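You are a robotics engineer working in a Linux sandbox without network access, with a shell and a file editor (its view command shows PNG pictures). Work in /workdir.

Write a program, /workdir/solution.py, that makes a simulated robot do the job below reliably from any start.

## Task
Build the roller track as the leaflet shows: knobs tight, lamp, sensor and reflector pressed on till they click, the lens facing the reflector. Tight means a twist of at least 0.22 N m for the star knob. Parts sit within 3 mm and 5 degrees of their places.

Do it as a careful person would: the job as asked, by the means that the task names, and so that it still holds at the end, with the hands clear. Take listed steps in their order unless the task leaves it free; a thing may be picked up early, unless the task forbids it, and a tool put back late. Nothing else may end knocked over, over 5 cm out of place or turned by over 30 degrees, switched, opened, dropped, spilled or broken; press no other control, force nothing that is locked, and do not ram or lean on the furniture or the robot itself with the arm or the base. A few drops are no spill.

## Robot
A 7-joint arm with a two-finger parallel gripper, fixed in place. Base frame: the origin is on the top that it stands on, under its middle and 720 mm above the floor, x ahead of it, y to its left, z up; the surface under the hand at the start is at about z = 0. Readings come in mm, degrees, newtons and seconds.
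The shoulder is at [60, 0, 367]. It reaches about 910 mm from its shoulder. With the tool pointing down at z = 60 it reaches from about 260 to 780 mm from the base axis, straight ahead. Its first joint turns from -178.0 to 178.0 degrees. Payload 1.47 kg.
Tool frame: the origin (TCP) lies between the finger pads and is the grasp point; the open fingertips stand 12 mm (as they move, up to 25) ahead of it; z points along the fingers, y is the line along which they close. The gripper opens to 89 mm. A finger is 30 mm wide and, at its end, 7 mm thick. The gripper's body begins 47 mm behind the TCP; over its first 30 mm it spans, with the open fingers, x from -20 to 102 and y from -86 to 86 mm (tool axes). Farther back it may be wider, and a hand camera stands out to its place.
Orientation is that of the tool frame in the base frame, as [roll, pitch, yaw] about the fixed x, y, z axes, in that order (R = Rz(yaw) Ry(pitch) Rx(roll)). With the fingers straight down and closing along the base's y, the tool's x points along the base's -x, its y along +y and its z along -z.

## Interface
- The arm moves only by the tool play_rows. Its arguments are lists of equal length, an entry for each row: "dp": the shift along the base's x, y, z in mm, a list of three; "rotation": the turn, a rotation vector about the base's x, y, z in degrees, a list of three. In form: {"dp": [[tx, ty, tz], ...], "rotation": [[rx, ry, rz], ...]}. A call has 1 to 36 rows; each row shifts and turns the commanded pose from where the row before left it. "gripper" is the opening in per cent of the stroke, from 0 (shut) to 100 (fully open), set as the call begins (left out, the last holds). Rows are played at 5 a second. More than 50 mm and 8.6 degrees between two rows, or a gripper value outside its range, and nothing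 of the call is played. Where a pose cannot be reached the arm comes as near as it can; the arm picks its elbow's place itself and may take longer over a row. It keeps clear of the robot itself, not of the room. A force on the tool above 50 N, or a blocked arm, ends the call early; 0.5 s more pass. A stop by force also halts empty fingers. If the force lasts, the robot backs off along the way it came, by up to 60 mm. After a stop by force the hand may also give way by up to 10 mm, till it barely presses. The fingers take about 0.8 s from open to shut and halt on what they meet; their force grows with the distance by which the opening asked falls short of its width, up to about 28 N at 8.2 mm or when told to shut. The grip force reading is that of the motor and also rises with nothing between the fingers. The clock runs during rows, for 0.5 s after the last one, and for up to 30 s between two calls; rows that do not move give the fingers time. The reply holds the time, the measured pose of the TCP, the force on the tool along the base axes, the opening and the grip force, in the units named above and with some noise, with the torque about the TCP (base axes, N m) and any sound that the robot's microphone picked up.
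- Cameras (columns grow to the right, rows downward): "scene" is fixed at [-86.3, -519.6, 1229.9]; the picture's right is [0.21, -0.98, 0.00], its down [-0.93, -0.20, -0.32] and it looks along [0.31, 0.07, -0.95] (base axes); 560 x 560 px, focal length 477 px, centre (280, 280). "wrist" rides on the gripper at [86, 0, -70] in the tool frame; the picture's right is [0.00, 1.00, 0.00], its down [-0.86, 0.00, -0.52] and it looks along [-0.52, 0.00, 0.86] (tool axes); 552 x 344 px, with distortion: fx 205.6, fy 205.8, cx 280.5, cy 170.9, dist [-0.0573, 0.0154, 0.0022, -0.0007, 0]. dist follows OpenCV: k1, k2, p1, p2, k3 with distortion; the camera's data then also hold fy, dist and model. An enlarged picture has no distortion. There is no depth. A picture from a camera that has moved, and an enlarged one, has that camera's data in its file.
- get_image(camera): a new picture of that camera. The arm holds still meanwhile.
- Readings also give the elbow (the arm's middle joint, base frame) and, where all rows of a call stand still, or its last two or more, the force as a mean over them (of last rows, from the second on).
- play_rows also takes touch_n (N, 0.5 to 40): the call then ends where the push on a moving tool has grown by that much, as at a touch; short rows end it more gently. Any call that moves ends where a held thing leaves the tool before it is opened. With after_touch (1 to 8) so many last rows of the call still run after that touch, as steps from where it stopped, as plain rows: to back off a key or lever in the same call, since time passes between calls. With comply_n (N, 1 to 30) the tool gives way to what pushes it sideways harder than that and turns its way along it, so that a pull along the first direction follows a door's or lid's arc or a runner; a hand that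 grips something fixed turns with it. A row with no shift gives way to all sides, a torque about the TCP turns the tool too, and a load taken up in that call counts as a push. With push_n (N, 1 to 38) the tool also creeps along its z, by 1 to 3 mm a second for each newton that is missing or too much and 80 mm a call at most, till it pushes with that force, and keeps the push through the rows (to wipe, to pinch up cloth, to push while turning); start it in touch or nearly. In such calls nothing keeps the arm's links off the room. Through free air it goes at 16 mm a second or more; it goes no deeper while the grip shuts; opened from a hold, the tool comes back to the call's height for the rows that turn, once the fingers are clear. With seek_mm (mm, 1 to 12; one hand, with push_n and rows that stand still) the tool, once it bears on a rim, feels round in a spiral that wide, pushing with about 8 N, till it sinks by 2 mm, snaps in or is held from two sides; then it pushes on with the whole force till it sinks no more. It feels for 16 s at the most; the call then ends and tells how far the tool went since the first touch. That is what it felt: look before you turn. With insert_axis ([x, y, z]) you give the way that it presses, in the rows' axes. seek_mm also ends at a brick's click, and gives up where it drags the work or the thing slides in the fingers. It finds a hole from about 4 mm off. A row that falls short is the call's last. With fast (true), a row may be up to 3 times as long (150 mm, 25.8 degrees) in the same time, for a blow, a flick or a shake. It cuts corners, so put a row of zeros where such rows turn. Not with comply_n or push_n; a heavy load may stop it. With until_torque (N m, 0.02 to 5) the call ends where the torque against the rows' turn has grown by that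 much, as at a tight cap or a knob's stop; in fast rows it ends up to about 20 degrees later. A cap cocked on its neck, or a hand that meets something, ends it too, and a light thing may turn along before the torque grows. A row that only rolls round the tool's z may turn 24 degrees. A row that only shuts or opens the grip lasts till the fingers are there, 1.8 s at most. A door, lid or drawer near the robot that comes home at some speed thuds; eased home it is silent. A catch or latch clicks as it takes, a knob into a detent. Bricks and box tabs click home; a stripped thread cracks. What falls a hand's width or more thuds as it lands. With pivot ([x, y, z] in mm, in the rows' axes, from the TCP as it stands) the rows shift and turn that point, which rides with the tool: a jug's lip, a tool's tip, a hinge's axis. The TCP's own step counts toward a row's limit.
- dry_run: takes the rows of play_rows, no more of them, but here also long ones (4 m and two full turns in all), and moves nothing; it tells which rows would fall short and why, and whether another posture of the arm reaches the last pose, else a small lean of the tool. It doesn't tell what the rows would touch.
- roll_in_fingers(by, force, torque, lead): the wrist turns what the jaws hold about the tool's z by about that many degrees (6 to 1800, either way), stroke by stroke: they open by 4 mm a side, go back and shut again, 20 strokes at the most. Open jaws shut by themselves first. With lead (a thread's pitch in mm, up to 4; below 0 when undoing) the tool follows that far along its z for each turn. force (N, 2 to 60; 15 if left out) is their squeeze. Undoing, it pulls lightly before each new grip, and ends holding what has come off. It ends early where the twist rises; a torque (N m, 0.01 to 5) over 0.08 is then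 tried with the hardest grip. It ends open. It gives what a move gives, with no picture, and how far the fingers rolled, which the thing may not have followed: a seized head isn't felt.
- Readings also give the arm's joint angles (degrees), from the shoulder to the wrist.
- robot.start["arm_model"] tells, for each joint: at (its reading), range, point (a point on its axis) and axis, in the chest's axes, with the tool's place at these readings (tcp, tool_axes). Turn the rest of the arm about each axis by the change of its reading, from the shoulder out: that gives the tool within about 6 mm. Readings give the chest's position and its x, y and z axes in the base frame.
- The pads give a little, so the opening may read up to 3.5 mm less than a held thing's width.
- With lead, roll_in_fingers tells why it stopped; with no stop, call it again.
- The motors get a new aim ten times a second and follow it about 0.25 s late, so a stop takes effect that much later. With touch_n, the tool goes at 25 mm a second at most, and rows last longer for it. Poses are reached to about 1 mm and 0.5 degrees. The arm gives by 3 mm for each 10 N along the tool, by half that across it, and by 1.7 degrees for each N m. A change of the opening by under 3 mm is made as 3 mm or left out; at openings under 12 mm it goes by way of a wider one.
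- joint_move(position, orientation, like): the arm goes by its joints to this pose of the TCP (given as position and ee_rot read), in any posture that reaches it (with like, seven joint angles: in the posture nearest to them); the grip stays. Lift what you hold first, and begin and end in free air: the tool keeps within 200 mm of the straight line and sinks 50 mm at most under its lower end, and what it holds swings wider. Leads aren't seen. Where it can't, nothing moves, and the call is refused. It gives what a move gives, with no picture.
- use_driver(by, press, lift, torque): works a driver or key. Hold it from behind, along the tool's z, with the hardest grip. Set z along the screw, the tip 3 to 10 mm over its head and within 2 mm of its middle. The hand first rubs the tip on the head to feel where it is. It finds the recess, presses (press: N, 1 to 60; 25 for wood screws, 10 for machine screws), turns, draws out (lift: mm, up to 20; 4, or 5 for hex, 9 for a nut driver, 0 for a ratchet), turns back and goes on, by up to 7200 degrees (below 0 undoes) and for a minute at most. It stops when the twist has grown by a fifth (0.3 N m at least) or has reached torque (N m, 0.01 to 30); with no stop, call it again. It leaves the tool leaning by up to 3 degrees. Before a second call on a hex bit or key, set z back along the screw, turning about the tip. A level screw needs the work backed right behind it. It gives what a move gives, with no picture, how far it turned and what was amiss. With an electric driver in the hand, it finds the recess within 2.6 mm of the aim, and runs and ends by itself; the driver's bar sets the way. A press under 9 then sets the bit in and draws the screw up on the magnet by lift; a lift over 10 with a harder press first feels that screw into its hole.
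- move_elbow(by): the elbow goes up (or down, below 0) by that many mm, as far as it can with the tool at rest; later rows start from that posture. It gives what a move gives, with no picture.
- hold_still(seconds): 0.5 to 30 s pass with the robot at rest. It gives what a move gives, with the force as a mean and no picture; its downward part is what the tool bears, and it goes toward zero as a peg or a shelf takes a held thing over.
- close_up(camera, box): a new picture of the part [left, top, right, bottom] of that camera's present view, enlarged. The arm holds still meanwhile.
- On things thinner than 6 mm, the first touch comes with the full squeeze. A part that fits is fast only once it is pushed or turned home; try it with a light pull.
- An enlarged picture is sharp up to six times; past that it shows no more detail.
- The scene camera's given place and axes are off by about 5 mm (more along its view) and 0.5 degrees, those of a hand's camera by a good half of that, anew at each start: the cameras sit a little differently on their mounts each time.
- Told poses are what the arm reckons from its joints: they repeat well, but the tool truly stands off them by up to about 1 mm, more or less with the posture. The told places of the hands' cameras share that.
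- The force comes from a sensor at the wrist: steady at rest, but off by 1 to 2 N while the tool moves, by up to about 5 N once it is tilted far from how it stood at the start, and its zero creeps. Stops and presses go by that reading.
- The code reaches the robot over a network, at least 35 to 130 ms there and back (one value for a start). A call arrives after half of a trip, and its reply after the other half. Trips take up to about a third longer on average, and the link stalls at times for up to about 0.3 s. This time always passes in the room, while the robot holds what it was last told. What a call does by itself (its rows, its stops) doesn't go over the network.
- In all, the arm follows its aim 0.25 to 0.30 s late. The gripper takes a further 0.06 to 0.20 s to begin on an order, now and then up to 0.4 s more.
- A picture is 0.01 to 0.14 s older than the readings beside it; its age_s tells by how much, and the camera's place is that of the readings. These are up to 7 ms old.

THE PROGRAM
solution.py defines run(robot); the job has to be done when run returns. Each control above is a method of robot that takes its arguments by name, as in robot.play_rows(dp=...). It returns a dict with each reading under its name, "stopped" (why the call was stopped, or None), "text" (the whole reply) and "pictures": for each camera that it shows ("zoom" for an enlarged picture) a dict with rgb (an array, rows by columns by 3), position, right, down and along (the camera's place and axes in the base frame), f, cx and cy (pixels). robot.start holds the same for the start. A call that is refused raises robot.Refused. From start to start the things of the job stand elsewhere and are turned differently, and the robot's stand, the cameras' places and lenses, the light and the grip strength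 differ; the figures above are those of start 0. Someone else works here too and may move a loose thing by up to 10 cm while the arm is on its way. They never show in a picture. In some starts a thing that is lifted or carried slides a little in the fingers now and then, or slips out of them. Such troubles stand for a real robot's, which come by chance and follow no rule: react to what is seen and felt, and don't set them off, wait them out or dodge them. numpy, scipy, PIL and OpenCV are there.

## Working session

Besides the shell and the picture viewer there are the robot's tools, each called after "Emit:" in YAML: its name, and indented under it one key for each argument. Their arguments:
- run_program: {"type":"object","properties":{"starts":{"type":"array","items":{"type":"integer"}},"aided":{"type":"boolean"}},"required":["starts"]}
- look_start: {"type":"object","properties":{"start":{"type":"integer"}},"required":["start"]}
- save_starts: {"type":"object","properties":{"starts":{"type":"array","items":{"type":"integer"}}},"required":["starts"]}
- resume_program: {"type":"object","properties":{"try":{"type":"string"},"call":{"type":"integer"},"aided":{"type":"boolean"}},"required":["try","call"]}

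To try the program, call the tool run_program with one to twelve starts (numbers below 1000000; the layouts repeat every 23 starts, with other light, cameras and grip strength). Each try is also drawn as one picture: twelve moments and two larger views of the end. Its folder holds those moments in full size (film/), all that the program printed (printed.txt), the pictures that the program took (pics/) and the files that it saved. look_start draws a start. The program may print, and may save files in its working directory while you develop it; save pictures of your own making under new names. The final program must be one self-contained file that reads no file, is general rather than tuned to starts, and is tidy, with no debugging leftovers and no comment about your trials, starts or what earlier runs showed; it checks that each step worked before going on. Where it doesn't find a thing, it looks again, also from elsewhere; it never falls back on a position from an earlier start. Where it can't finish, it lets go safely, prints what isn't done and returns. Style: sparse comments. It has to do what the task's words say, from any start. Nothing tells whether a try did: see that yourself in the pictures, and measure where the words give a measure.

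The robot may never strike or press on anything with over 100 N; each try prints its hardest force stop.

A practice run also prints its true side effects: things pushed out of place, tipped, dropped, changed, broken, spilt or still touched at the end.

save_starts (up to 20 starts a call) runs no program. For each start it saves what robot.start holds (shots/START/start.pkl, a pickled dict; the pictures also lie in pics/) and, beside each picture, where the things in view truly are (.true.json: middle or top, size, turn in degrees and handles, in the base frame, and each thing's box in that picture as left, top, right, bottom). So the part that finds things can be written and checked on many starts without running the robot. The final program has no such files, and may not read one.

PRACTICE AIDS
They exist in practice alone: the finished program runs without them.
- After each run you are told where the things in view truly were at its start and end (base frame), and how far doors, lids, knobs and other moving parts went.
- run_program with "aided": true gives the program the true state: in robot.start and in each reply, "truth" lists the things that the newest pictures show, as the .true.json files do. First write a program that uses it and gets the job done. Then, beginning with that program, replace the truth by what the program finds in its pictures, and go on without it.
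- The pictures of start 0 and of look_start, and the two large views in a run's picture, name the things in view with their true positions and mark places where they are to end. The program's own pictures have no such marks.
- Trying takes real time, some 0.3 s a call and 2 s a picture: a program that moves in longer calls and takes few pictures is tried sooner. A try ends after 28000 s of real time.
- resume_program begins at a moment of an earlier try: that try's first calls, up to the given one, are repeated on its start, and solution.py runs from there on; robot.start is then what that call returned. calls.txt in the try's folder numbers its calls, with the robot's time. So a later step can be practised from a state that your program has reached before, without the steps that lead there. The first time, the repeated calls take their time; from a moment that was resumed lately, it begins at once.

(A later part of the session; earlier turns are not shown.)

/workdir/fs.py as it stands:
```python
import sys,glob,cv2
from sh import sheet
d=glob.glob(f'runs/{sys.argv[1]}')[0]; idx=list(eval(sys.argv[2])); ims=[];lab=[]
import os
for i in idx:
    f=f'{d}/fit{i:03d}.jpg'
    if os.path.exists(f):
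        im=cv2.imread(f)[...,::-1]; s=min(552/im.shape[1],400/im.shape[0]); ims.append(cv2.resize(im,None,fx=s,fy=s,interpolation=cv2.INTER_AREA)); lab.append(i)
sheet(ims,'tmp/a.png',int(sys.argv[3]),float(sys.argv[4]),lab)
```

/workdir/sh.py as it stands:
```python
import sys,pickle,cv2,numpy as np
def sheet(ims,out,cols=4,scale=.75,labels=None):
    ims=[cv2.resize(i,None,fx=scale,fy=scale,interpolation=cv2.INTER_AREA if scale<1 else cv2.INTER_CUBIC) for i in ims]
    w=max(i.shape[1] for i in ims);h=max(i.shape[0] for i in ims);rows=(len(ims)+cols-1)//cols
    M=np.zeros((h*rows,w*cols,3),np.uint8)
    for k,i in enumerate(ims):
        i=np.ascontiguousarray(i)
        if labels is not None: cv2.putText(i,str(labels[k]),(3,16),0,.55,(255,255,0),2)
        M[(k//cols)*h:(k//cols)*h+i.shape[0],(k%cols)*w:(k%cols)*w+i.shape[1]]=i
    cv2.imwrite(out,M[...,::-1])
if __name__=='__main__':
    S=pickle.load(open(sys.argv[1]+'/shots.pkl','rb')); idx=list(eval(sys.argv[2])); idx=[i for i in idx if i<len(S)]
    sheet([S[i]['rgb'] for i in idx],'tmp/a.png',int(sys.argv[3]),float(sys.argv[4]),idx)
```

```bash
cd /workdir && grep -n -A12 "drag star knob" runs/020_start4/log.txt | grep -E "play_|sight" | sed -n 1,16p | cut -c1-330 | sed -E 's/ q\[[^]]*\]//; s/ T\[[^]]*\]//'; python3 fs.py 020_start3 '116,117,118,119,120,121,122,123' 4 0.55
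```

```text
185-    . 236.4 play_ [-14.7 -19.4 -43.7] {'gripper': 0.0} p[305.9 -448.0 108.4] r[179.8 0.0 -19.7] F[-0.2 0.7 0.2] w0.0/19.3  
188-  sight star knob [ 306.2 -448.5   12.6] moved [-0.1 -0.3  0.3 -0.6  0.4  0.2] score 0.88
189-    . 238.7 play_ [0.2 -0.4 -0.3] {'gripper': 0.0} p[306.2 -449.2 108.2] r[179.9 0.0 -19.7] F[0.1 0.1 0.4] w0.0/20.6  
190-    . 241.9 play_ [-0.0 0.7 -58.0] {'touch_n': 3} p[306.3 -448.2 56.7] r[179.9 0.0 -20.2] F[-0.4 0.3 1.4] w0.0/19.7 stopped in row 10: the force on the tool changed by as much as was asked; the commanded pose now lies on the row's line as far along as the tool got {'stopped in row 
191-    . 243.4 play_ [0.0 0.0 0.0] {'push_n': 9 'insert_axis': [0 0 -1]} p[306.9 -449.7 57.1] r[179.7 0.0 -20.2] F[-1.38 1.79 8.38] w0.0/21.0  
192-    . 245.3 play_ [8.5 23.5 0.0] {'push_n': 9 'insert_axis': [0 0 -1]} p[314.8 -424.7 51.2] r[-179.8 -0.1 -20.1] F[0.1 0.2 0.3] w0.0/20.2  
193-    . 247.3 play_ [0.0 0.0 50.0] {} p[315.0 -424.6 102.1] r[-179.8 -0.2 -20.1] F[0.0 0.1 0.0] w0.0/19.7  
194-    . 250.4 play_ [13.6 20.3 50.5] {'gripper': 100.0} p[328.8 -404.4 152.2] r[180.0 -0.2 55.9] F[0.0 -0.2 0.3] w88.8/0.1  
208-    . 272.1 play_ [16.8 -21.7 -43.8] {'gripper': 0.0} p[306.4 -448.8 108.5] r[180.0 -0.2 158.0] F[0.0 0.3 0.1] w0.0/22.0  
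212-  sight star knob [ 306.7 -448.4   12.5] moved [ 0.1  0.3  0.2  0.2 -0.1  0.1] score 0.98
213-    . 275.5 play_ [0.2 0.4 -0.1] {'gripper': 0.0} p[306.5 -448.8 108.5] r[180.0 -0.1 157.6] F[0.1 0.2 0.1] w0.0/21.7  
214-    . 278.6 play_ [0.2 0.4 -58.1] {'touch_n': 3} p[306.8 -447.8 56.8] r[180.0 -0.2 158.1] F[-0.3 0.1 0.2] w0.0/21.9 stopped in row 10: the force on the tool changed by as much as was asked; the commanded pose now lies on the row's line as far along as the tool got {'stopped in r
215-    . 280.1 play_ [0.0 0.0 0.0] {'push_n': 9 'insert_axis': [0 0 -1]} p[307.4 -448.9 57.2] r[-179.7 0.0 158.0] F[-1.13 2.02 9.13] w0.0/21.7  
216-    . 282.0 play_ [9.4 23.2 0.0] {'push_n': 9 'insert_axis': [0 0 -1]} p[316.6 -424.5 48.8] r[-179.9 0.0 158.1] F[0.0 -0.2 0.5] w0.0/22.0  
217-    . 284.1 play_ [0.0 0.0 50.0] {} p[315.9 -424.0 97.9] r[-179.9 0.0 158.0] F[-0.1 0.1 0.1] w0.0/21.5  
218-    . 286.2 play_ [-24.7 -3.9 54.6] {'gripper': 100.0} p[291.5 -428.2 153.0] r[-179.9 0.0 -173.9] F[0.0 0.1 0.0] w88.8/0.1  
```

View /workdir/tmp/a.png

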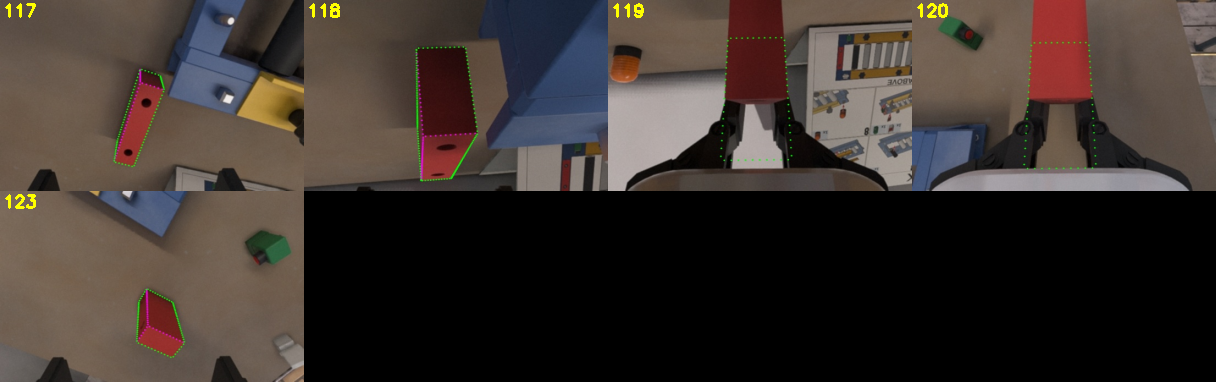

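```bash
cd /workdir && python3 fs.py 020_start9 '44,45,46,47,48,49' 3 0.7; grep -A14 "# picture 44" runs/020_start9/log.txt | cut -c1-200 | sed -E 's/ q\[[^]]*\]//'; grep -A12 "# picture 118" runs/020_start3/log.txt | cut -c1-200 | sed -E 's/ q\[[^]]*\]//'
```

```text
    # picture 44
  sight steel roller [229.3 -63.4  20.8] moved [ 0.4  0.3  0.2 -0.  -0.3 -0.1] score 0.61
  grasp steel roller cost 5.1 hold [0. 0. 0.] open 39 direct True z [-0.21  0.   -0.98] rest 0
    . 274.6 play_ [0.0 -0.4 -0.1] {'gripper': 43.8} p[249.4 -64.4 112.8] r[-171.9 9.1 41.8] F[0.1 0.7 -0.3] T[-0.11 0.03 0.02] w38.8/0.1  
    . 276.5 play_ [-6.7 0.8 -29.2] {'touch_n': 6} p[242.9 -63.1 83.3] r[-171.9 9.2 41.8] F[-0.3 0.1 0.0] T[-0.02 -0.05 0.0] w38.8/0.2  
    . 279.0 play_ [-9.6 -0.4 -43.7] {'touch_n': 6} p[233.4 -63.7 40.3] r[-171.9 8.8 41.8] F[-0.4 0.4 0.1] T[-0.07 -0.06 0.0] w38.8/0.0  
    . 280.2 play_ [0.0 0.0 0.0] {'gripper': 0.0} p[233.3 -63.7 40.4] r[-171.9 8.8 41.8] F[-0.36 0.23 0.44] T[-0.05 -0.07 0.0] w29.6/28.0  
    . 283.9 play_ [0.0 0.0 75.0] {'touch_n': 12} p[232.9 -63.6 115.0] r[-171.9 8.8 41.8] F[0.1 0.2 -1.6] T[-0.04 0.0 0.0] w29.1/28.2  
    . 285.0 hold_  {'seconds': 0.5} p[233.1 -63.6 114.9] r[-171.9 8.8 41.8] F[-0.15 0.29 -1.75] T[-0.05 -0.03 0.0] w29.1/27.9  
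    # picture 45
  in hand steel roller change [-0.   0.6 -0.3  0.4] score 0.06
  in hand steel roller change [ 5.3 -0.5 -2.7  5.4] score 0.07
  in hand steel roller change [ 4.6 -0.1 -7.8 10.9] score 0.12
    . 288.4 play_ [53.8 -304.7 -7.5] {} p[286.0 -368.6 107.8] r[-180.0 12.5 0.0] F[0.1 0.2 -1.6] T[-0.03 -0.01 0.0] w29.1/28.1  
    . 289.4 move_  {'by': 200} p[286.4 -368.2 107.7] r[-180.0 12.5 0.1] F[-0.1 0.1 -1.6] T[-0.01 -0.01 0.0] w29.1/27.9  {'out of reach approached as far as the arm can': 'r
    # picture 118
  sight end stop [ 434.  -422.6   22.9] moved [-0.5  0.3 -0.  -0.   0.   0.1] score 0.97
  grasp end stop cost 29.4 hold [-20.   0.  30.] open 56 direct False z [ 0.67  0.09 -0.74] rest 1
    . 1373.0 play_ [0.7 -0.1 0.1] {'gripper': 62.9} p[396.7 -432.0 89.6] r[173.8 41.8 178.8] F[0.2 -1.3 0.5] T[0.11 0.06 0.15] w55.6/0.0  
    . 1374.9 play_ [19.9 3.2 -22.2] {'touch_n': 6} p[416.9 -428.9 67.2] r[174.5 42.0 178.9] F[0.0 -1.1 0.4] T[0.09 0.02 0.12] w55.6/0.0  
    . 1377.4 play_ [29.7 4.1 -33.1] {'touch_n': 6} p[446.4 -424.1 33.8] r[174.4 42.0 178.9] F[0.0 -0.8 0.8] T[0.06 0.07 0.11] w55.6/0.0  
    . 1378.8 play_ [0.0 0.0 0.0] {'gripper': 0.0} p[446.3 -424.3 33.9] r[174.4 42.0 179.3] F[0.16 -0.85 0.67] T[0.07 0.09 0.12] w24.0/27.7  
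    . 1382.4 play_ [0.0 0.0 75.0] {'touch_n': 12} p[446.5 -424.2 108.9] r[174.4 42.0 179.3] F[0.2 -1.0 -0.6] T[0.08 0.04 0.12] w24.0/28.0  
    . 1383.5 hold_  {'seconds': 0.5} p[446.5 -424.4 108.7] r[174.4 42.0 179.3] F[0.08 -0.96 -0.79] T[0.08 0.02 0.11] w24.0/28.1  
    # picture 119
  in hand end stop change [ 0.3  0.5 -0.2  0.4] score 0.28
  in hand end stop change [-0.6  0.5 -1.   1.6] score 0.24
  in hand end stop change [2.1 0.4 2.3 6. ] score 0.25
```

View /workdir/tmp/a.png

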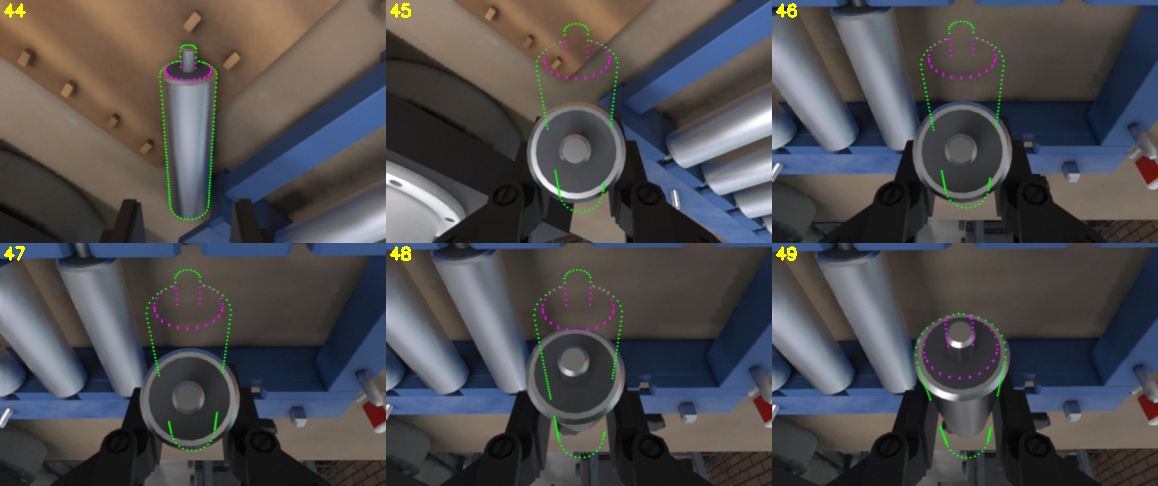

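```bash
cd /workdir && cp -r src src_bak3 && sed -n 1,220p src/a_geo.py | grep -v '^$' | sed -n 1,200p
```

```text
"""Builds the roller track: finds the parts with the hand camera and fits them in the leaflet's order."""
import collections
import functools
import itertools
import cv2
import numpy as np
from scipy import ndimage
from scipy.spatial import ConvexHull
from scipy.spatial.transform import Rotation
X, Y, Z = np.eye(3)
# ---------------------------------------------------------------- geometry (mm, degrees)
def turn(axis, degrees):
    x, y, z = axis
    c, s = np.cos(np.radians(degrees)), np.sin(np.radians(degrees))
    k = 1 - c
    return np.array([[c + x * x * k, x * y * k - z * s, x * z * k + y * s],
                     [y * x * k + z * s, c + y * y * k, y * z * k - x * s],
                     [z * x * k - y * s, z * y * k + x * s, c + z * z * k]])
def pose(p=(0, 0, 0), R=None):
    T = np.eye(4)
    T[:3, 3] = p
    if R is not None:
        T[:3, :3] = R
    return T
def flat(x, y, z=0.0, yaw=0.0):
    return pose((x, y, z), turn(Z, yaw))
def twist(v):
    return pose(v[:3], Rotation.from_rotvec(v[3:], degrees=True).as_matrix())
def rotvec(R):
    return Rotation.from_matrix(R[:3, :3]).as_rotvec(degrees=True)
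def untwist(T):
    return np.r_[T[:3, 3], rotvec(T)]
def inv(T):
    return pose(-T[:3, :3].T @ T[:3, 3], T[:3, :3].T)
def put(T, points):
    return np.asarray(points, float) @ T[:3, :3].T + T[:3, 3]
def shifted(T, by):
    return pose(T[:3, 3] + by, T[:3, :3])
def unrolled(T, up):
    """A pose rolled about its x axis till its z axis points up as far as it can."""
    x = T[:3, 0]
    y = unit(np.cross(up, x))
    return pose(T[:3, 3], np.c_[x, y, np.cross(x, y)])
def norm(v):
    return np.sqrt(np.einsum("...i,...i", v, v))
def unit(v):
    v = np.asarray(v, float)
    return v / (norm(v)[..., None] + 1e-12)
def wrap(degrees, period=360):
    return (degrees + period / 2) % period - period / 2
def heading(v):
    return np.degrees(np.arctan2(v[1], v[0]))
def angle(a, b):
    return np.degrees(np.arccos(np.clip(unit(a) @ unit(b), -1, 1)))
def passes(body, eye, rays):
    """Which rays pass through the sphere round a body."""
    to_centre = body.centre - eye
    return (to_centre @ to_centre - body.radius ** 2) * np.einsum("ij,ij->i", rays, rays) < (rays @ to_centre) ** 2
class Solid:
    """A convex piece of a thing, with its colour's name."""
    def __init__(self, points, tone=None, creases=True):
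        hull = ConvexHull(points)
        self.tone = tone
        self.vertices = hull.points[hull.vertices]
        self.planes, face = np.unique(np.round(hull.equations, 6), axis=0, return_inverse=True)
        self.centre = self.vertices.mean(0)
        self.radius = norm(self.vertices - self.centre).max()
        rows = [(*np.delete(hull.simplices[i], k), face[i], face[j])
                for i, near in enumerate(hull.neighbors) for k, j in enumerate(near)
                if j > i and face[i] != face[j]]
        a, b, left, right = np.array(rows).T
        self.ends = np.stack([hull.points[a], hull.points[b]], 1)
        self.sides = np.stack([self.planes[left], self.planes[right]], 1)
        self.sharp = (np.sum(self.sides[:, 0, :3] * self.sides[:, 1, :3], 1) < 0.85) & creases
    def entry(self, eye, rays):
        """The multiple of each ray at which it enters the solid; infinite where it misses."""
        result = np.full(len(rays), np.inf)
        near = passes(self, eye, rays)
        if near.any():
            slope = rays[near] @ self.planes[:, :3].T
            t = -(self.planes[:, :3] @ eye + self.planes[:, 3]) / np.where(slope == 0, 1e-12, slope)
            first = np.where(slope < 0, t, -np.inf).max(1)
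            last = np.where(slope >= 0, t, np.inf).min(1)
            result[near] = np.where((first < last) & (last > 0), first, np.inf)
        return result
def corners(x, y, z):
    return np.array(list(itertools.product(x, y, z)), float)
def box(x, y, z, tone=None, bevel=0.0):
    if not bevel:
        return Solid(corners(x, y, z), tone)
    full = np.array([x, y, z], float)
    inset = full + [bevel, -bevel]
    return Solid(np.vstack([corners(*np.where(np.arange(3)[:, None] == k, full, inset)) for k in range(3)]),
                 tone, creases=False)
def lathe(profile, tone=None, at=(0, 0, 0), axis=2, sides=24, creases=True):
    t = np.arange(sides) * 2 * np.pi / sides
    points = np.vstack([np.c_[r * np.cos(t), r * np.sin(t), np.full(sides, h)] for r, h in profile])
    return Solid(np.roll(points, axis + 1, 1) + at, tone, creases)
class Shape:
    """Solids, and rims of holes as (centre, radius) in faces that look up."""
    def __init__(self, solids, holes=(), contour_only=False):
        self.solids, self.holes, self.contour_only = solids, holes, contour_only
        self.vertices = np.vstack([s.vertices for s in solids])
        self.boxes = np.array([[s.vertices.min(0) for s in solids], [s.vertices.max(0) for s in solids]])
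        self.centre = (self.vertices.min(0) + self.vertices.max(0)) / 2
        self.radius = norm(self.vertices - self.centre).max()
    def entry(self, eye, rays):
        result = np.full(len(rays), np.inf)
        near = passes(self, eye, rays)
        if near.any():
            result[near] = np.min([s.entry(eye, rays[near]) for s in self.solids], 0)
        return result
    def gap(self, points, limit):
        """About how far each point is outside the shape, up to a limit."""
        result, columns = np.full(len(points), float(limit)), points.T.copy()
        low, high = self.boxes[0] - limit, self.boxes[1] + limit
        for k in np.flatnonzero(np.all((low < columns.max(1)) & (high > columns.min(1)), 1)):
            near = np.all((columns > low[k, :, None]) & (columns < high[k, :, None]), 0)
            if near.any():
                planes = self.solids[k].planes
                result[near] = np.minimum(result[near], (planes[:, :3] @ columns[:, near] + planes[:, 3:]).max(0))
        return result
    def outline(self, eye, spacing):
        """Points on the edges seen from eye: place, direction, outward side, length, tone, and whether on the contour."""
        rows = []
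        for s in self.solids:
            front = s.sides[..., :3] @ eye + s.sides[..., 3] > 0
            keep = (front[:, 0] != front[:, 1]) | (front.all(1) & s.sharp)
            rows.append((s.ends[keep], s.sides[keep, :, :3].sum(1), np.tile(s.centre, (keep.sum(), 1)), ~front[keep].all(1),
                         np.full(keep.sum(), s.tone, object)))
        for centre, radius in self.holes:
            t = np.arange(13) * np.pi / 6
            ring = centre + radius * 1.035 * np.c_[np.cos(t), np.sin(t), 0 * t]
            rows.append((np.stack([ring[:-1], ring[1:]], 1), np.tile(Z, (12, 1)), np.tile(centre, (12, 1)), np.zeros(12, bool),
                         np.full(12, None)))
        ends, out, inner, rim, tone = (np.concatenate(c) for c in zip(*rows))
        span = ends[:, 1] - ends[:, 0]
        count = np.maximum(1, np.round(norm(span) / spacing)).astype(int)
        k = np.repeat(np.arange(len(ends)), count)
        share = (np.arange(len(k)) - np.repeat(np.cumsum(count) - count, count) + 0.5) / count[k]
        points = ends[k, 0] + span[k] * share[:, None]
        side = unit(np.cross(span[k], points - eye))
        side *= np.where(np.sum(side * (points - inner[k]), 1) < 0, -1, 1)[:, None]
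        rays = points + 0.15 * np.where(rim[k, None], side, unit(out[k])) - eye
        hit = self.entry(eye, rays)
        seen = np.isinf(hit) if self.contour_only else hit > 1 - 0.6 / norm(rays)
        return tuple(a[seen] for a in (points, unit(span[k]), side, norm(span[k]) / count[k], tone[k], np.isinf(hit)))
def clearance(points, bodies, limit):
    """How far the points keep from the bodies, given as (shape, pose), up to a limit."""
    columns = points.T.copy()
    low, high = columns.min(1), columns.max(1)
    for bulk, T in bodies:
        centre = put(T, bulk.centre)
        if norm(np.maximum(np.maximum(low - centre, centre - high), 0)) < bulk.radius + limit:
            limit = min(limit, bulk.gap((T[:3, :3].T @ (columns - T[:3, 3:])).T, limit).min())
            if limit < -3:
                break
    return limit
def overlap(points, bodies):
    """The share of the points that lie in or on the bodies."""
    return np.any([bulk.gap(put(inv(T), points), 2) < 1.5 for bulk, T in bodies], 0).mean()
def swept(points, direction, distances):
    return (points + np.multiply.outer(distances, direction)[:, None]).reshape(-1, 3)
```

```bash
cd /workdir && sed -n 95,249p src/c_view.py | grep -v '^$'; cat t28.py; cat sub.py
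```

```text
        grid = np.dstack(np.meshgrid(*[np.arange(0, n + 5, 6) for n in self.size]))
        free = np.isinf(self.depth(self.rays(grid.reshape(-1, 2)), blockers)).reshape(grid.shape[:2])
        return cv2.erode(free.astype("f4"), np.ones((2, 2)))
    def tone(self, names, pixels):
        if names not in self.tones:
            colour = np.moveaxis(log_colour(self.smooth) - self.table.astype("f4"), -1, 0)
            self.tones[names] = np.max([TONES[name](*colour) for name in names.split()], 0)
        return lookup(self.tones[names], pixels)
    def sample(self, pixels):
        return log_colour(lookup(self.smooth, pixels))
class Edges:
    """For points on a shape's edges: the edges that a picture shows near them, as offsets along the normal."""
    def __init__(self, view, shape, T, reach, blockers=(), spacing=7, pick=None):
        self.view = view
        eye = put(inv(T), view.eye)
        depth = max(norm(eye - shape.centre), 60)
        points, along, side, length, tone, contour = shape.outline(eye, spacing * depth / view.f)
        world = put(T, points)
        keep = view.shows(world, 3)
        if pick is not None:
            keep &= pick(points, tone, contour)
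        keep[keep] = ~view.hidden(world[keep], blockers)
        self.count = int(keep.sum())
        if self.count < 6:
            self.count = 0
            return
        self.points, self.tone, self.contour, world = points[keep], tone[keep], contour[keep], world[keep]
        self.start = view.project(world)
        tangent = view.project(world + 0.1 * along[keep] @ T[:3, :3].T) - self.start
        self.weight = np.minimum(norm(tangent) * 10 * length[keep] / spacing, 1.5)
        tangent = unit(tangent)
        self.normal = tangent[:, ::-1] * [1, -1]
        outward = view.project(world + 0.1 * side[keep] @ T[:3, :3].T) - self.start
        self.normal *= np.where(np.sum(self.normal * outward, 1) < 0, -1, 1)[:, None]
        self.scale = view.f / put(inv(view.T), world)[:, 2]
        half = int(np.clip(reach * np.median(self.scale), 4, 70)) + 3
        steps = np.arange(-half, half + 1.0)
        line = self.start[:, None] + steps[:, None] * self.normal[:, None]
        rgb = np.mean([lookup(view.smooth, line + k * tangent[:, None]) for k in (-2, 0, 2)], 0)
        profile = log_colour(rgb)
        change = norm(rgb[:, 2:] - rgb[:, :-2])
        before, here, after = change[:, :-2], change[:, 1:-1], change[:, 2:]
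        contrast = norm((profile[:, 3:-1] - profile[:, 1:-3]) * [1, 1.5, 1.5])
        strength = contrast ** 2 / (contrast ** 2 + 0.07 ** 2) * ((here >= before) & (here > after))
        strength *= view.inside(line[:, 2:-2], 1) * self.likeness(profile)
        offset = steps[2:-2] + 0.5 * (before - after) / np.minimum(before - 2 * here + after, -1e-6)
        best = np.argsort(-strength, 1)[:, :6]
        self.strength = np.take_along_axis(strength, best, 1)
        self.offset = np.where(self.strength > 0, np.take_along_axis(offset, best, 1), 0)
    def likeness(self, profile):
        """On the contour and round a roller's cap, favours steps from the thing's own colour to another."""
        result = np.full((self.count, profile.shape[1] - 4), 0.6)
        for tone in set(self.tone) & set(TONES):
            rows = (self.tone == tone) & (self.contour | (tone == "cap"))
            if not rows.any():
                continue
            own = np.pad(TONES[tone](*np.moveaxis(profile[rows] - self.view.table, -1, 0)), ((0, 0), (1, 1)), "edge")
            brighter = profile[rows, 4:, 0] - profile[rows, :-4, 0]
            if tone == "cap":
                result[rows] = 0.02 + 3 * own[:, :-6] * ramp(brighter, 0.03, 0.15)
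            elif tone == "steel":  # its rim mirrors the surroundings
                span = int(5 * np.median(self.scale)) + 1
                inward = cv2.dilate(own, np.ones((1, span)), anchor=(span - 1, 0))
                result[rows] = 0.1 + 1.9 * inward[:, :-6] * (1 - 0.9 * own[:, 5:-1])
            else:
                step = own[:, :-6] * (1 - 0.75 * own[:, 6:])
                if tone == "black":  # it takes on the hue of bright things nearby
                    step = np.maximum(step, 0.7 * ramp(brighter, 0.2, 0.5) * ramp(profile[rows, :-4, 0] - self.view.table[0], -0.2, -0.5))
                result[rows] = 0.1 + 0.9 * step
        return result
    def moved(self, T):
        return np.sum((self.view.project(put(T, self.points)) - self.start) * self.normal, 1)
    def pull(self, T, blur):
        """How far each point is from its likeliest edge (px), and how sure that is."""
        gap = self.offset - self.moved(T)[:, None]
        sigma = np.maximum(blur * self.scale, 0.9)
        odds = self.strength * np.exp(-0.5 * (gap / sigma[:, None]) ** 2)
        total = odds.sum(1)
        return (odds * gap).sum(1) / (total + 1e-9), total / (total + 0.15) * self.weight, sigma
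    def support(self, T, within=0.5):
        gap = self.offset - self.moved(T)[:, None]
        slack = np.maximum(within * self.scale, 1.2)[:, None]
        mirrored = (2.5 * self.scale * (self.tone == "steel"))[:, None]
        near = (gap < slack) & (gap > -slack - mirrored) & (self.strength > 0.12)
        return np.sum(near.any(1) * self.weight), self.weight.sum()
def refine(edges_of, pose_of, x, spread, reach, rounds=3):
    """Fits the parameters x, each held to zero by its spread; pose_of(x) gives the pose and sets any camera correction."""
    x, spread = np.array(x, float), np.array(spread, float)
    free = np.flatnonzero(spread > 0)
    blurs = np.geomspace(reach / 2, 0.25, rounds * 4).reshape(rounds, 4)
    sets, H = [], np.diag(1 / spread[free] ** 2)
    for row in blurs:
        sets = [e for e in edges_of(pose_of(x), max(2.5 * row[0], 2)) if e.count]
        if not sets:
            break
        for blur in row:
            T = pose_of(x)
            gap, sure, sigma = (np.concatenate(c) for c in zip(*[e.pull(T, blur) for e in sets]))
            base = np.concatenate([e.moved(T) for e in sets])
            J = np.empty((len(base), len(free)))
            for column, k in enumerate(free):
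                T = pose_of(x + 0.01 * (np.arange(len(x)) == k))
                J[:, column] = (np.concatenate([e.moved(T) for e in sets]) - base) / 0.01
            weighted = J.T * (sure / sigma ** 2)
            H = weighted @ J + np.diag(1 / spread[free] ** 2)
            x[free] += np.linalg.solve(H, weighted @ gap - x[free] / spread[free] ** 2)
    T = pose_of(x)
    found, total = np.sum([e.support(T) for e in sets] + [(0, 1e-6)], 0)
    return x, found / total, total
def fit(views, shape, T, spread, reach, blockers=(), about=None, rounds=3):
    """Refines a pose. The spreads are along and about the axes of the pose 'about' (default: level, at the shape's middle)."""
    about = pose(put(T, shape.centre)) if about is None else about
    rest = inv(about) @ T
    def pose_of(x):
        return about @ twist(x) @ rest
    def edges_of(now, within):
        return [Edges(v, shape, now, within, blockers) for v in views]
    x, quality, amount = refine(edges_of, pose_of, np.zeros(6), spread, reach, rounds)
    return pose_of(x), quality, amount
def agreement(views, shape, T, blockers=()):
    """How far the shape's visible pieces have their own colours in the pictures; small pieces count too."""
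    grid = np.dstack(np.meshgrid(*[np.linspace(0, 1, 36)] * 2)).reshape(-1, 2)
    tones = np.array([s.tone for s in shape.solids], object)
    sums = {tone: np.array([0, 1e-6]) for tone in tones if tone}
    for view in views:
        pixels = view.project(put(T, shape.vertices))
        low, high = np.clip(pixels.min(0), 0, view.size - 1), np.clip(pixels.max(0), 0, view.size - 1)
        pixels = low + grid * (high - low)
        rays = view.rays(pixels)
        depths = np.array([s.entry(put(inv(T), view.eye), rays @ T[:3, :3]) for s in shape.solids])
        seen = depths.min(0) < view.depth(rays, blockers)
        for tone in sums:
            own = seen & (tones[depths.argmin(0)] == tone)
            if own.any():
                sums[tone] += np.array([view.tone(tone, pixels[own]).sum(), own.sum()]) * np.prod(high - low)
    hits, area = np.transpose(list(sums.values()))
    return np.average(hits / area, weights=area ** 0.35)
from dev import *
import time
w=world_from(pickle.load(open('runs/018_start0/state13.pkl','rb')))
th=w.loose('reflector')[0]; target=w.frame@leaflet_steps()[13].place
print([(T[:2,3].round(),heading(T[:3,0])) for b,T in w.fixtures])
th.T=flat(617,-523,0,0)@resting('reflector',Y)
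print(th.points[:,2].min(), clearance(th.points,w.bodies(th),30), th.rest)
for sh in ([-45,0,0],[-100,0,0],[-70,-40,0]):
    sh=np.array(sh,float); m=Thing(th.kind,shifted(th.T,sh)); g=w.grasp(m,target,[th])
    T=w.fingertip(th,sh)
    print(sh,w.ground.holds(m.points).all(),g and g.cost,T is not None and T[:3,2:].T.round(2))
for yaw in (0,60,120,180,240,300):
    th.T=flat(617,-523,0,yaw)@resting('reflector',Y); t=time.time()
    g=w.grasp(th,target); c=g.cost-RIGHTING if g else 40; d=w.drag(th,target,c)
    print(yaw,round(c,1),d and (d[0][:3,2:].T.round(1),d[1].round()),round(time.time()-t,1))
def sub(f,a,b,n=1):
    f='/workdir/src/'+f+'.py'; s=open(f).read(); assert s.count(a)>=1,(f,a); open(f,'w').write(s.replace(a,b) if n==0 else s.replace(a,b,n))
```

```bash
cd /workdir && grep -E "picture|confirm end stop|sight end stop" runs/020_start3/log.txt | grep -B1 "end stop" | cut -c1-100 | tail -20; python3 fs.py 020_start3 '114,117,127,128,129,130,131,132' 4 0.6; ls runs/020_start3 | grep -v fit; head -c 600 runs/020_start3/printed.txt
```

```text
    # picture 114
  sight end stop [ 363.7 -419.    22.5] moved [-0.1 -0.   0.   0.   0.   0.2] score 1.00
--
    # picture 118
  sight end stop [ 434.  -422.6   22.9] moved [-0.5  0.3 -0.  -0.   0.   0.1] score 0.97
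--
    # picture 124
  sight end stop [  92.8 -452.1   50.2] moved [-0.  -0.3 -0.2  0.1 -0.  -0. ] score 0.98
--
    # picture 127
  sight end stop [  92.9 -450.8   22.5] moved [-0.1 -0.1  0.   0.  -0.  -0.1] score 1.00
--
    # picture 130
  confirm end stop off [ 0.3 -0.8  0.   0.   0.   0. ] quality 1.00 tones 1.00
--
    # picture 146
  confirm end stop off [ 0.6 -0.5  0.   0.   0.   0. ] quality 0.98 tones 0.99
calls.txt
film
film.png
log.txt
pics
printed.txt
shots.pkl
solution.py
state00.pkl
state01.pkl
state02.pkl
state03.pkl
state04.pkl
state05.pkl
state06.pkl
state07.pkl
state08.pkl
state09.pkl
state10.pkl
state11.pkl
state12.pkl
state13.pkl
state14.pkl
state15.pkl
state16.pkl
```

View /workdir/tmp/a.png

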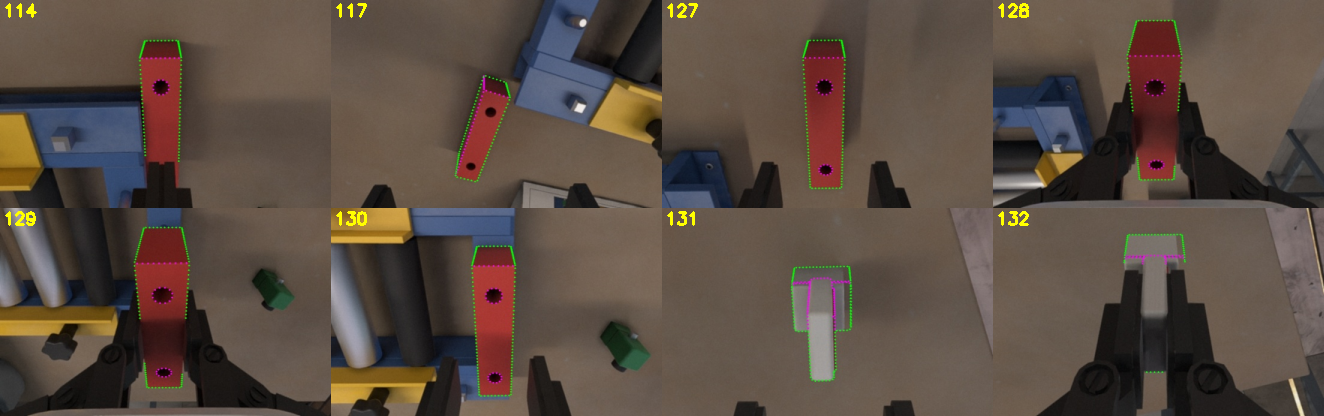

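```bash
cd /workdir && grep -n -E " 28[0-9]\.| 283| 284" runs/020_start11/calls.txt | head -8 | cut -c1-160; cat > solution.py <<'E'
import numpy as np
def run(robot):
    def say(tag, r): print(tag, r['position'], r['contact_force'], r['torque'], np.round(r['joint angles']).astype(int).tolist(), r['grip_width'], (r['stopped'] or '')[:60])
    say('start', robot.start)
    d = [4.03, 0.75, 0]
    for k in range(8):
        try:
            r = robot.play_rows(dp=[d] * 2, rotation=[[0, 0, 0]] * 2, push_n=9, insert_axis=[0, 0, -1], touch_n=16)
        except robot.Refused as e:
            print('refused', e); r = robot.play_rows(dp=[d] * 2, rotation=[[0, 0, 0]] * 2, touch_n=16)
        say(k, r)
        if r['stopped']: break
    r = robot.play_rows(dp=[[0, 0, 25]] * 2, rotation=[[0, 0, 0]] * 2)
E
```

```text
163:163 280.2 s play_rows
164:164 283.3 s play_rows
165:165 284.8 s play_rows
166:166 287.8 s play_rows
167:167 289.9 s play_rows
```

Emit:
resume_program:
  try: "020_start11"
  call: 165

```text
start 11: the program ran to its end; ended at 288 s after 3 calls; force stops 0; side effects: none; picture: runs/021_start11/film.png
truly, at the start (base frame, mm): steel roller middle [245.0, 95.0, 21.0], turned -90.0 degrees; steel roller middle [245.0, 33.0, 21.0], turned -90.0 degrees; steel roller middle [278.0, -273.0, 15.0], turned -157.0 degrees; steel roller middle [401.0, 95.0, 21.0], turned -90.0 degrees; steel roller middle [401.0, 33.0, 21.0], turned -90.0 degrees; brake roller middle [343.0, -76.0, 18.0], turned 103.0 degrees; guide rail middle [427.0, -260.0, 11.0], turned -91.0 degrees; guide rail middle [451.0, -688.0, 11.0], turned 150.0 degrees; end stop middle [74.0, -348.0, 23.0], turned 165.0 degrees; star knob middle [151.0, -610.0, 18.0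], turned 74.0 degrees; star knob middle [134.0, -520.0, 18.0], turned 164.0 degrees; star knob middle [268.0, -664.0, 18.0], turned -163.0 degrees; star knob middle [78.0, -474.0, 18.0], turned -179.0 degrees; light sensor middle [144.0, -357.0, 25.0], turned -179.0 degrees; reflector middle [97.0, -747.0, 27.0], turned -167.0 degrees; signal lamp middle [183.0, -721.0, 26.0], turned 125.0 degrees
truly, at the end (base frame, mm): steel roller middle [284.0, -367.0, 44.0], turned -90.0 degrees; steel roller middle [284.0, -264.0, 44.0], turned -90.0 degrees; steel roller middle [283.0, -161.0, 44.0], turned -90.0 degrees; steel roller middle [284.0, -212.0, 44.0], turned -90.0 degrees; steel roller middle [283.0, -317.0, 44.0], turned -90.0 degrees; brake roller middle [347.0, -79.0, 15.0], turned 96.0 degrees; guide rail middle [427.0, -260.0, 11.0], turned -91.0 degrees; guide rail middle [451.0, -688.0, 11.0], turned 150.0 degrees; end stop middle [74.0, -348.0, 23.0], turned 165.0 degrees; star knob middle [151.0, -610.0, 18.0], turned 74.0 degrees; star knob middle [134.0, -520.0, 18.0], turned 164.0 degrees; star knob middle [268.0, -664.0, 18.0], turned -163.0 degrees; star knob middle [78.0, -474.0, 18.0], turned -179.0 degrees; light sensor middle [144.0, -357.0, 25.0], turned -179.0 degrees; reflector middle [97.0, -747.0, 27.0], turned -167.0 degrees; signal lamp middle [183.0, -721.0, 26.0], turned 125.0 degrees
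start [343.8, -76.3, 57.0] [-2.8, -0.9, 7.3] [-0.03, 0.06, -0.01] [-17, 13, 1, 163, -4, 4, -112] 0.0 
0 [349.7, -74.1, 54.3] [-3.0, 0.0, 2.8] [-0.04, -0.01, -0.01] [-16, 14, 1, 162, -4, 4, -112] 0.0 
1 [352.8, -74.0, 54.5] [0.1, -0.1, 1.1] [-0.03, 0.03, 0.0] [-15, 15, 0, 161, -4, 5, -111] 0.0 stopped in row 2: the force on the tool changed by as much a
```

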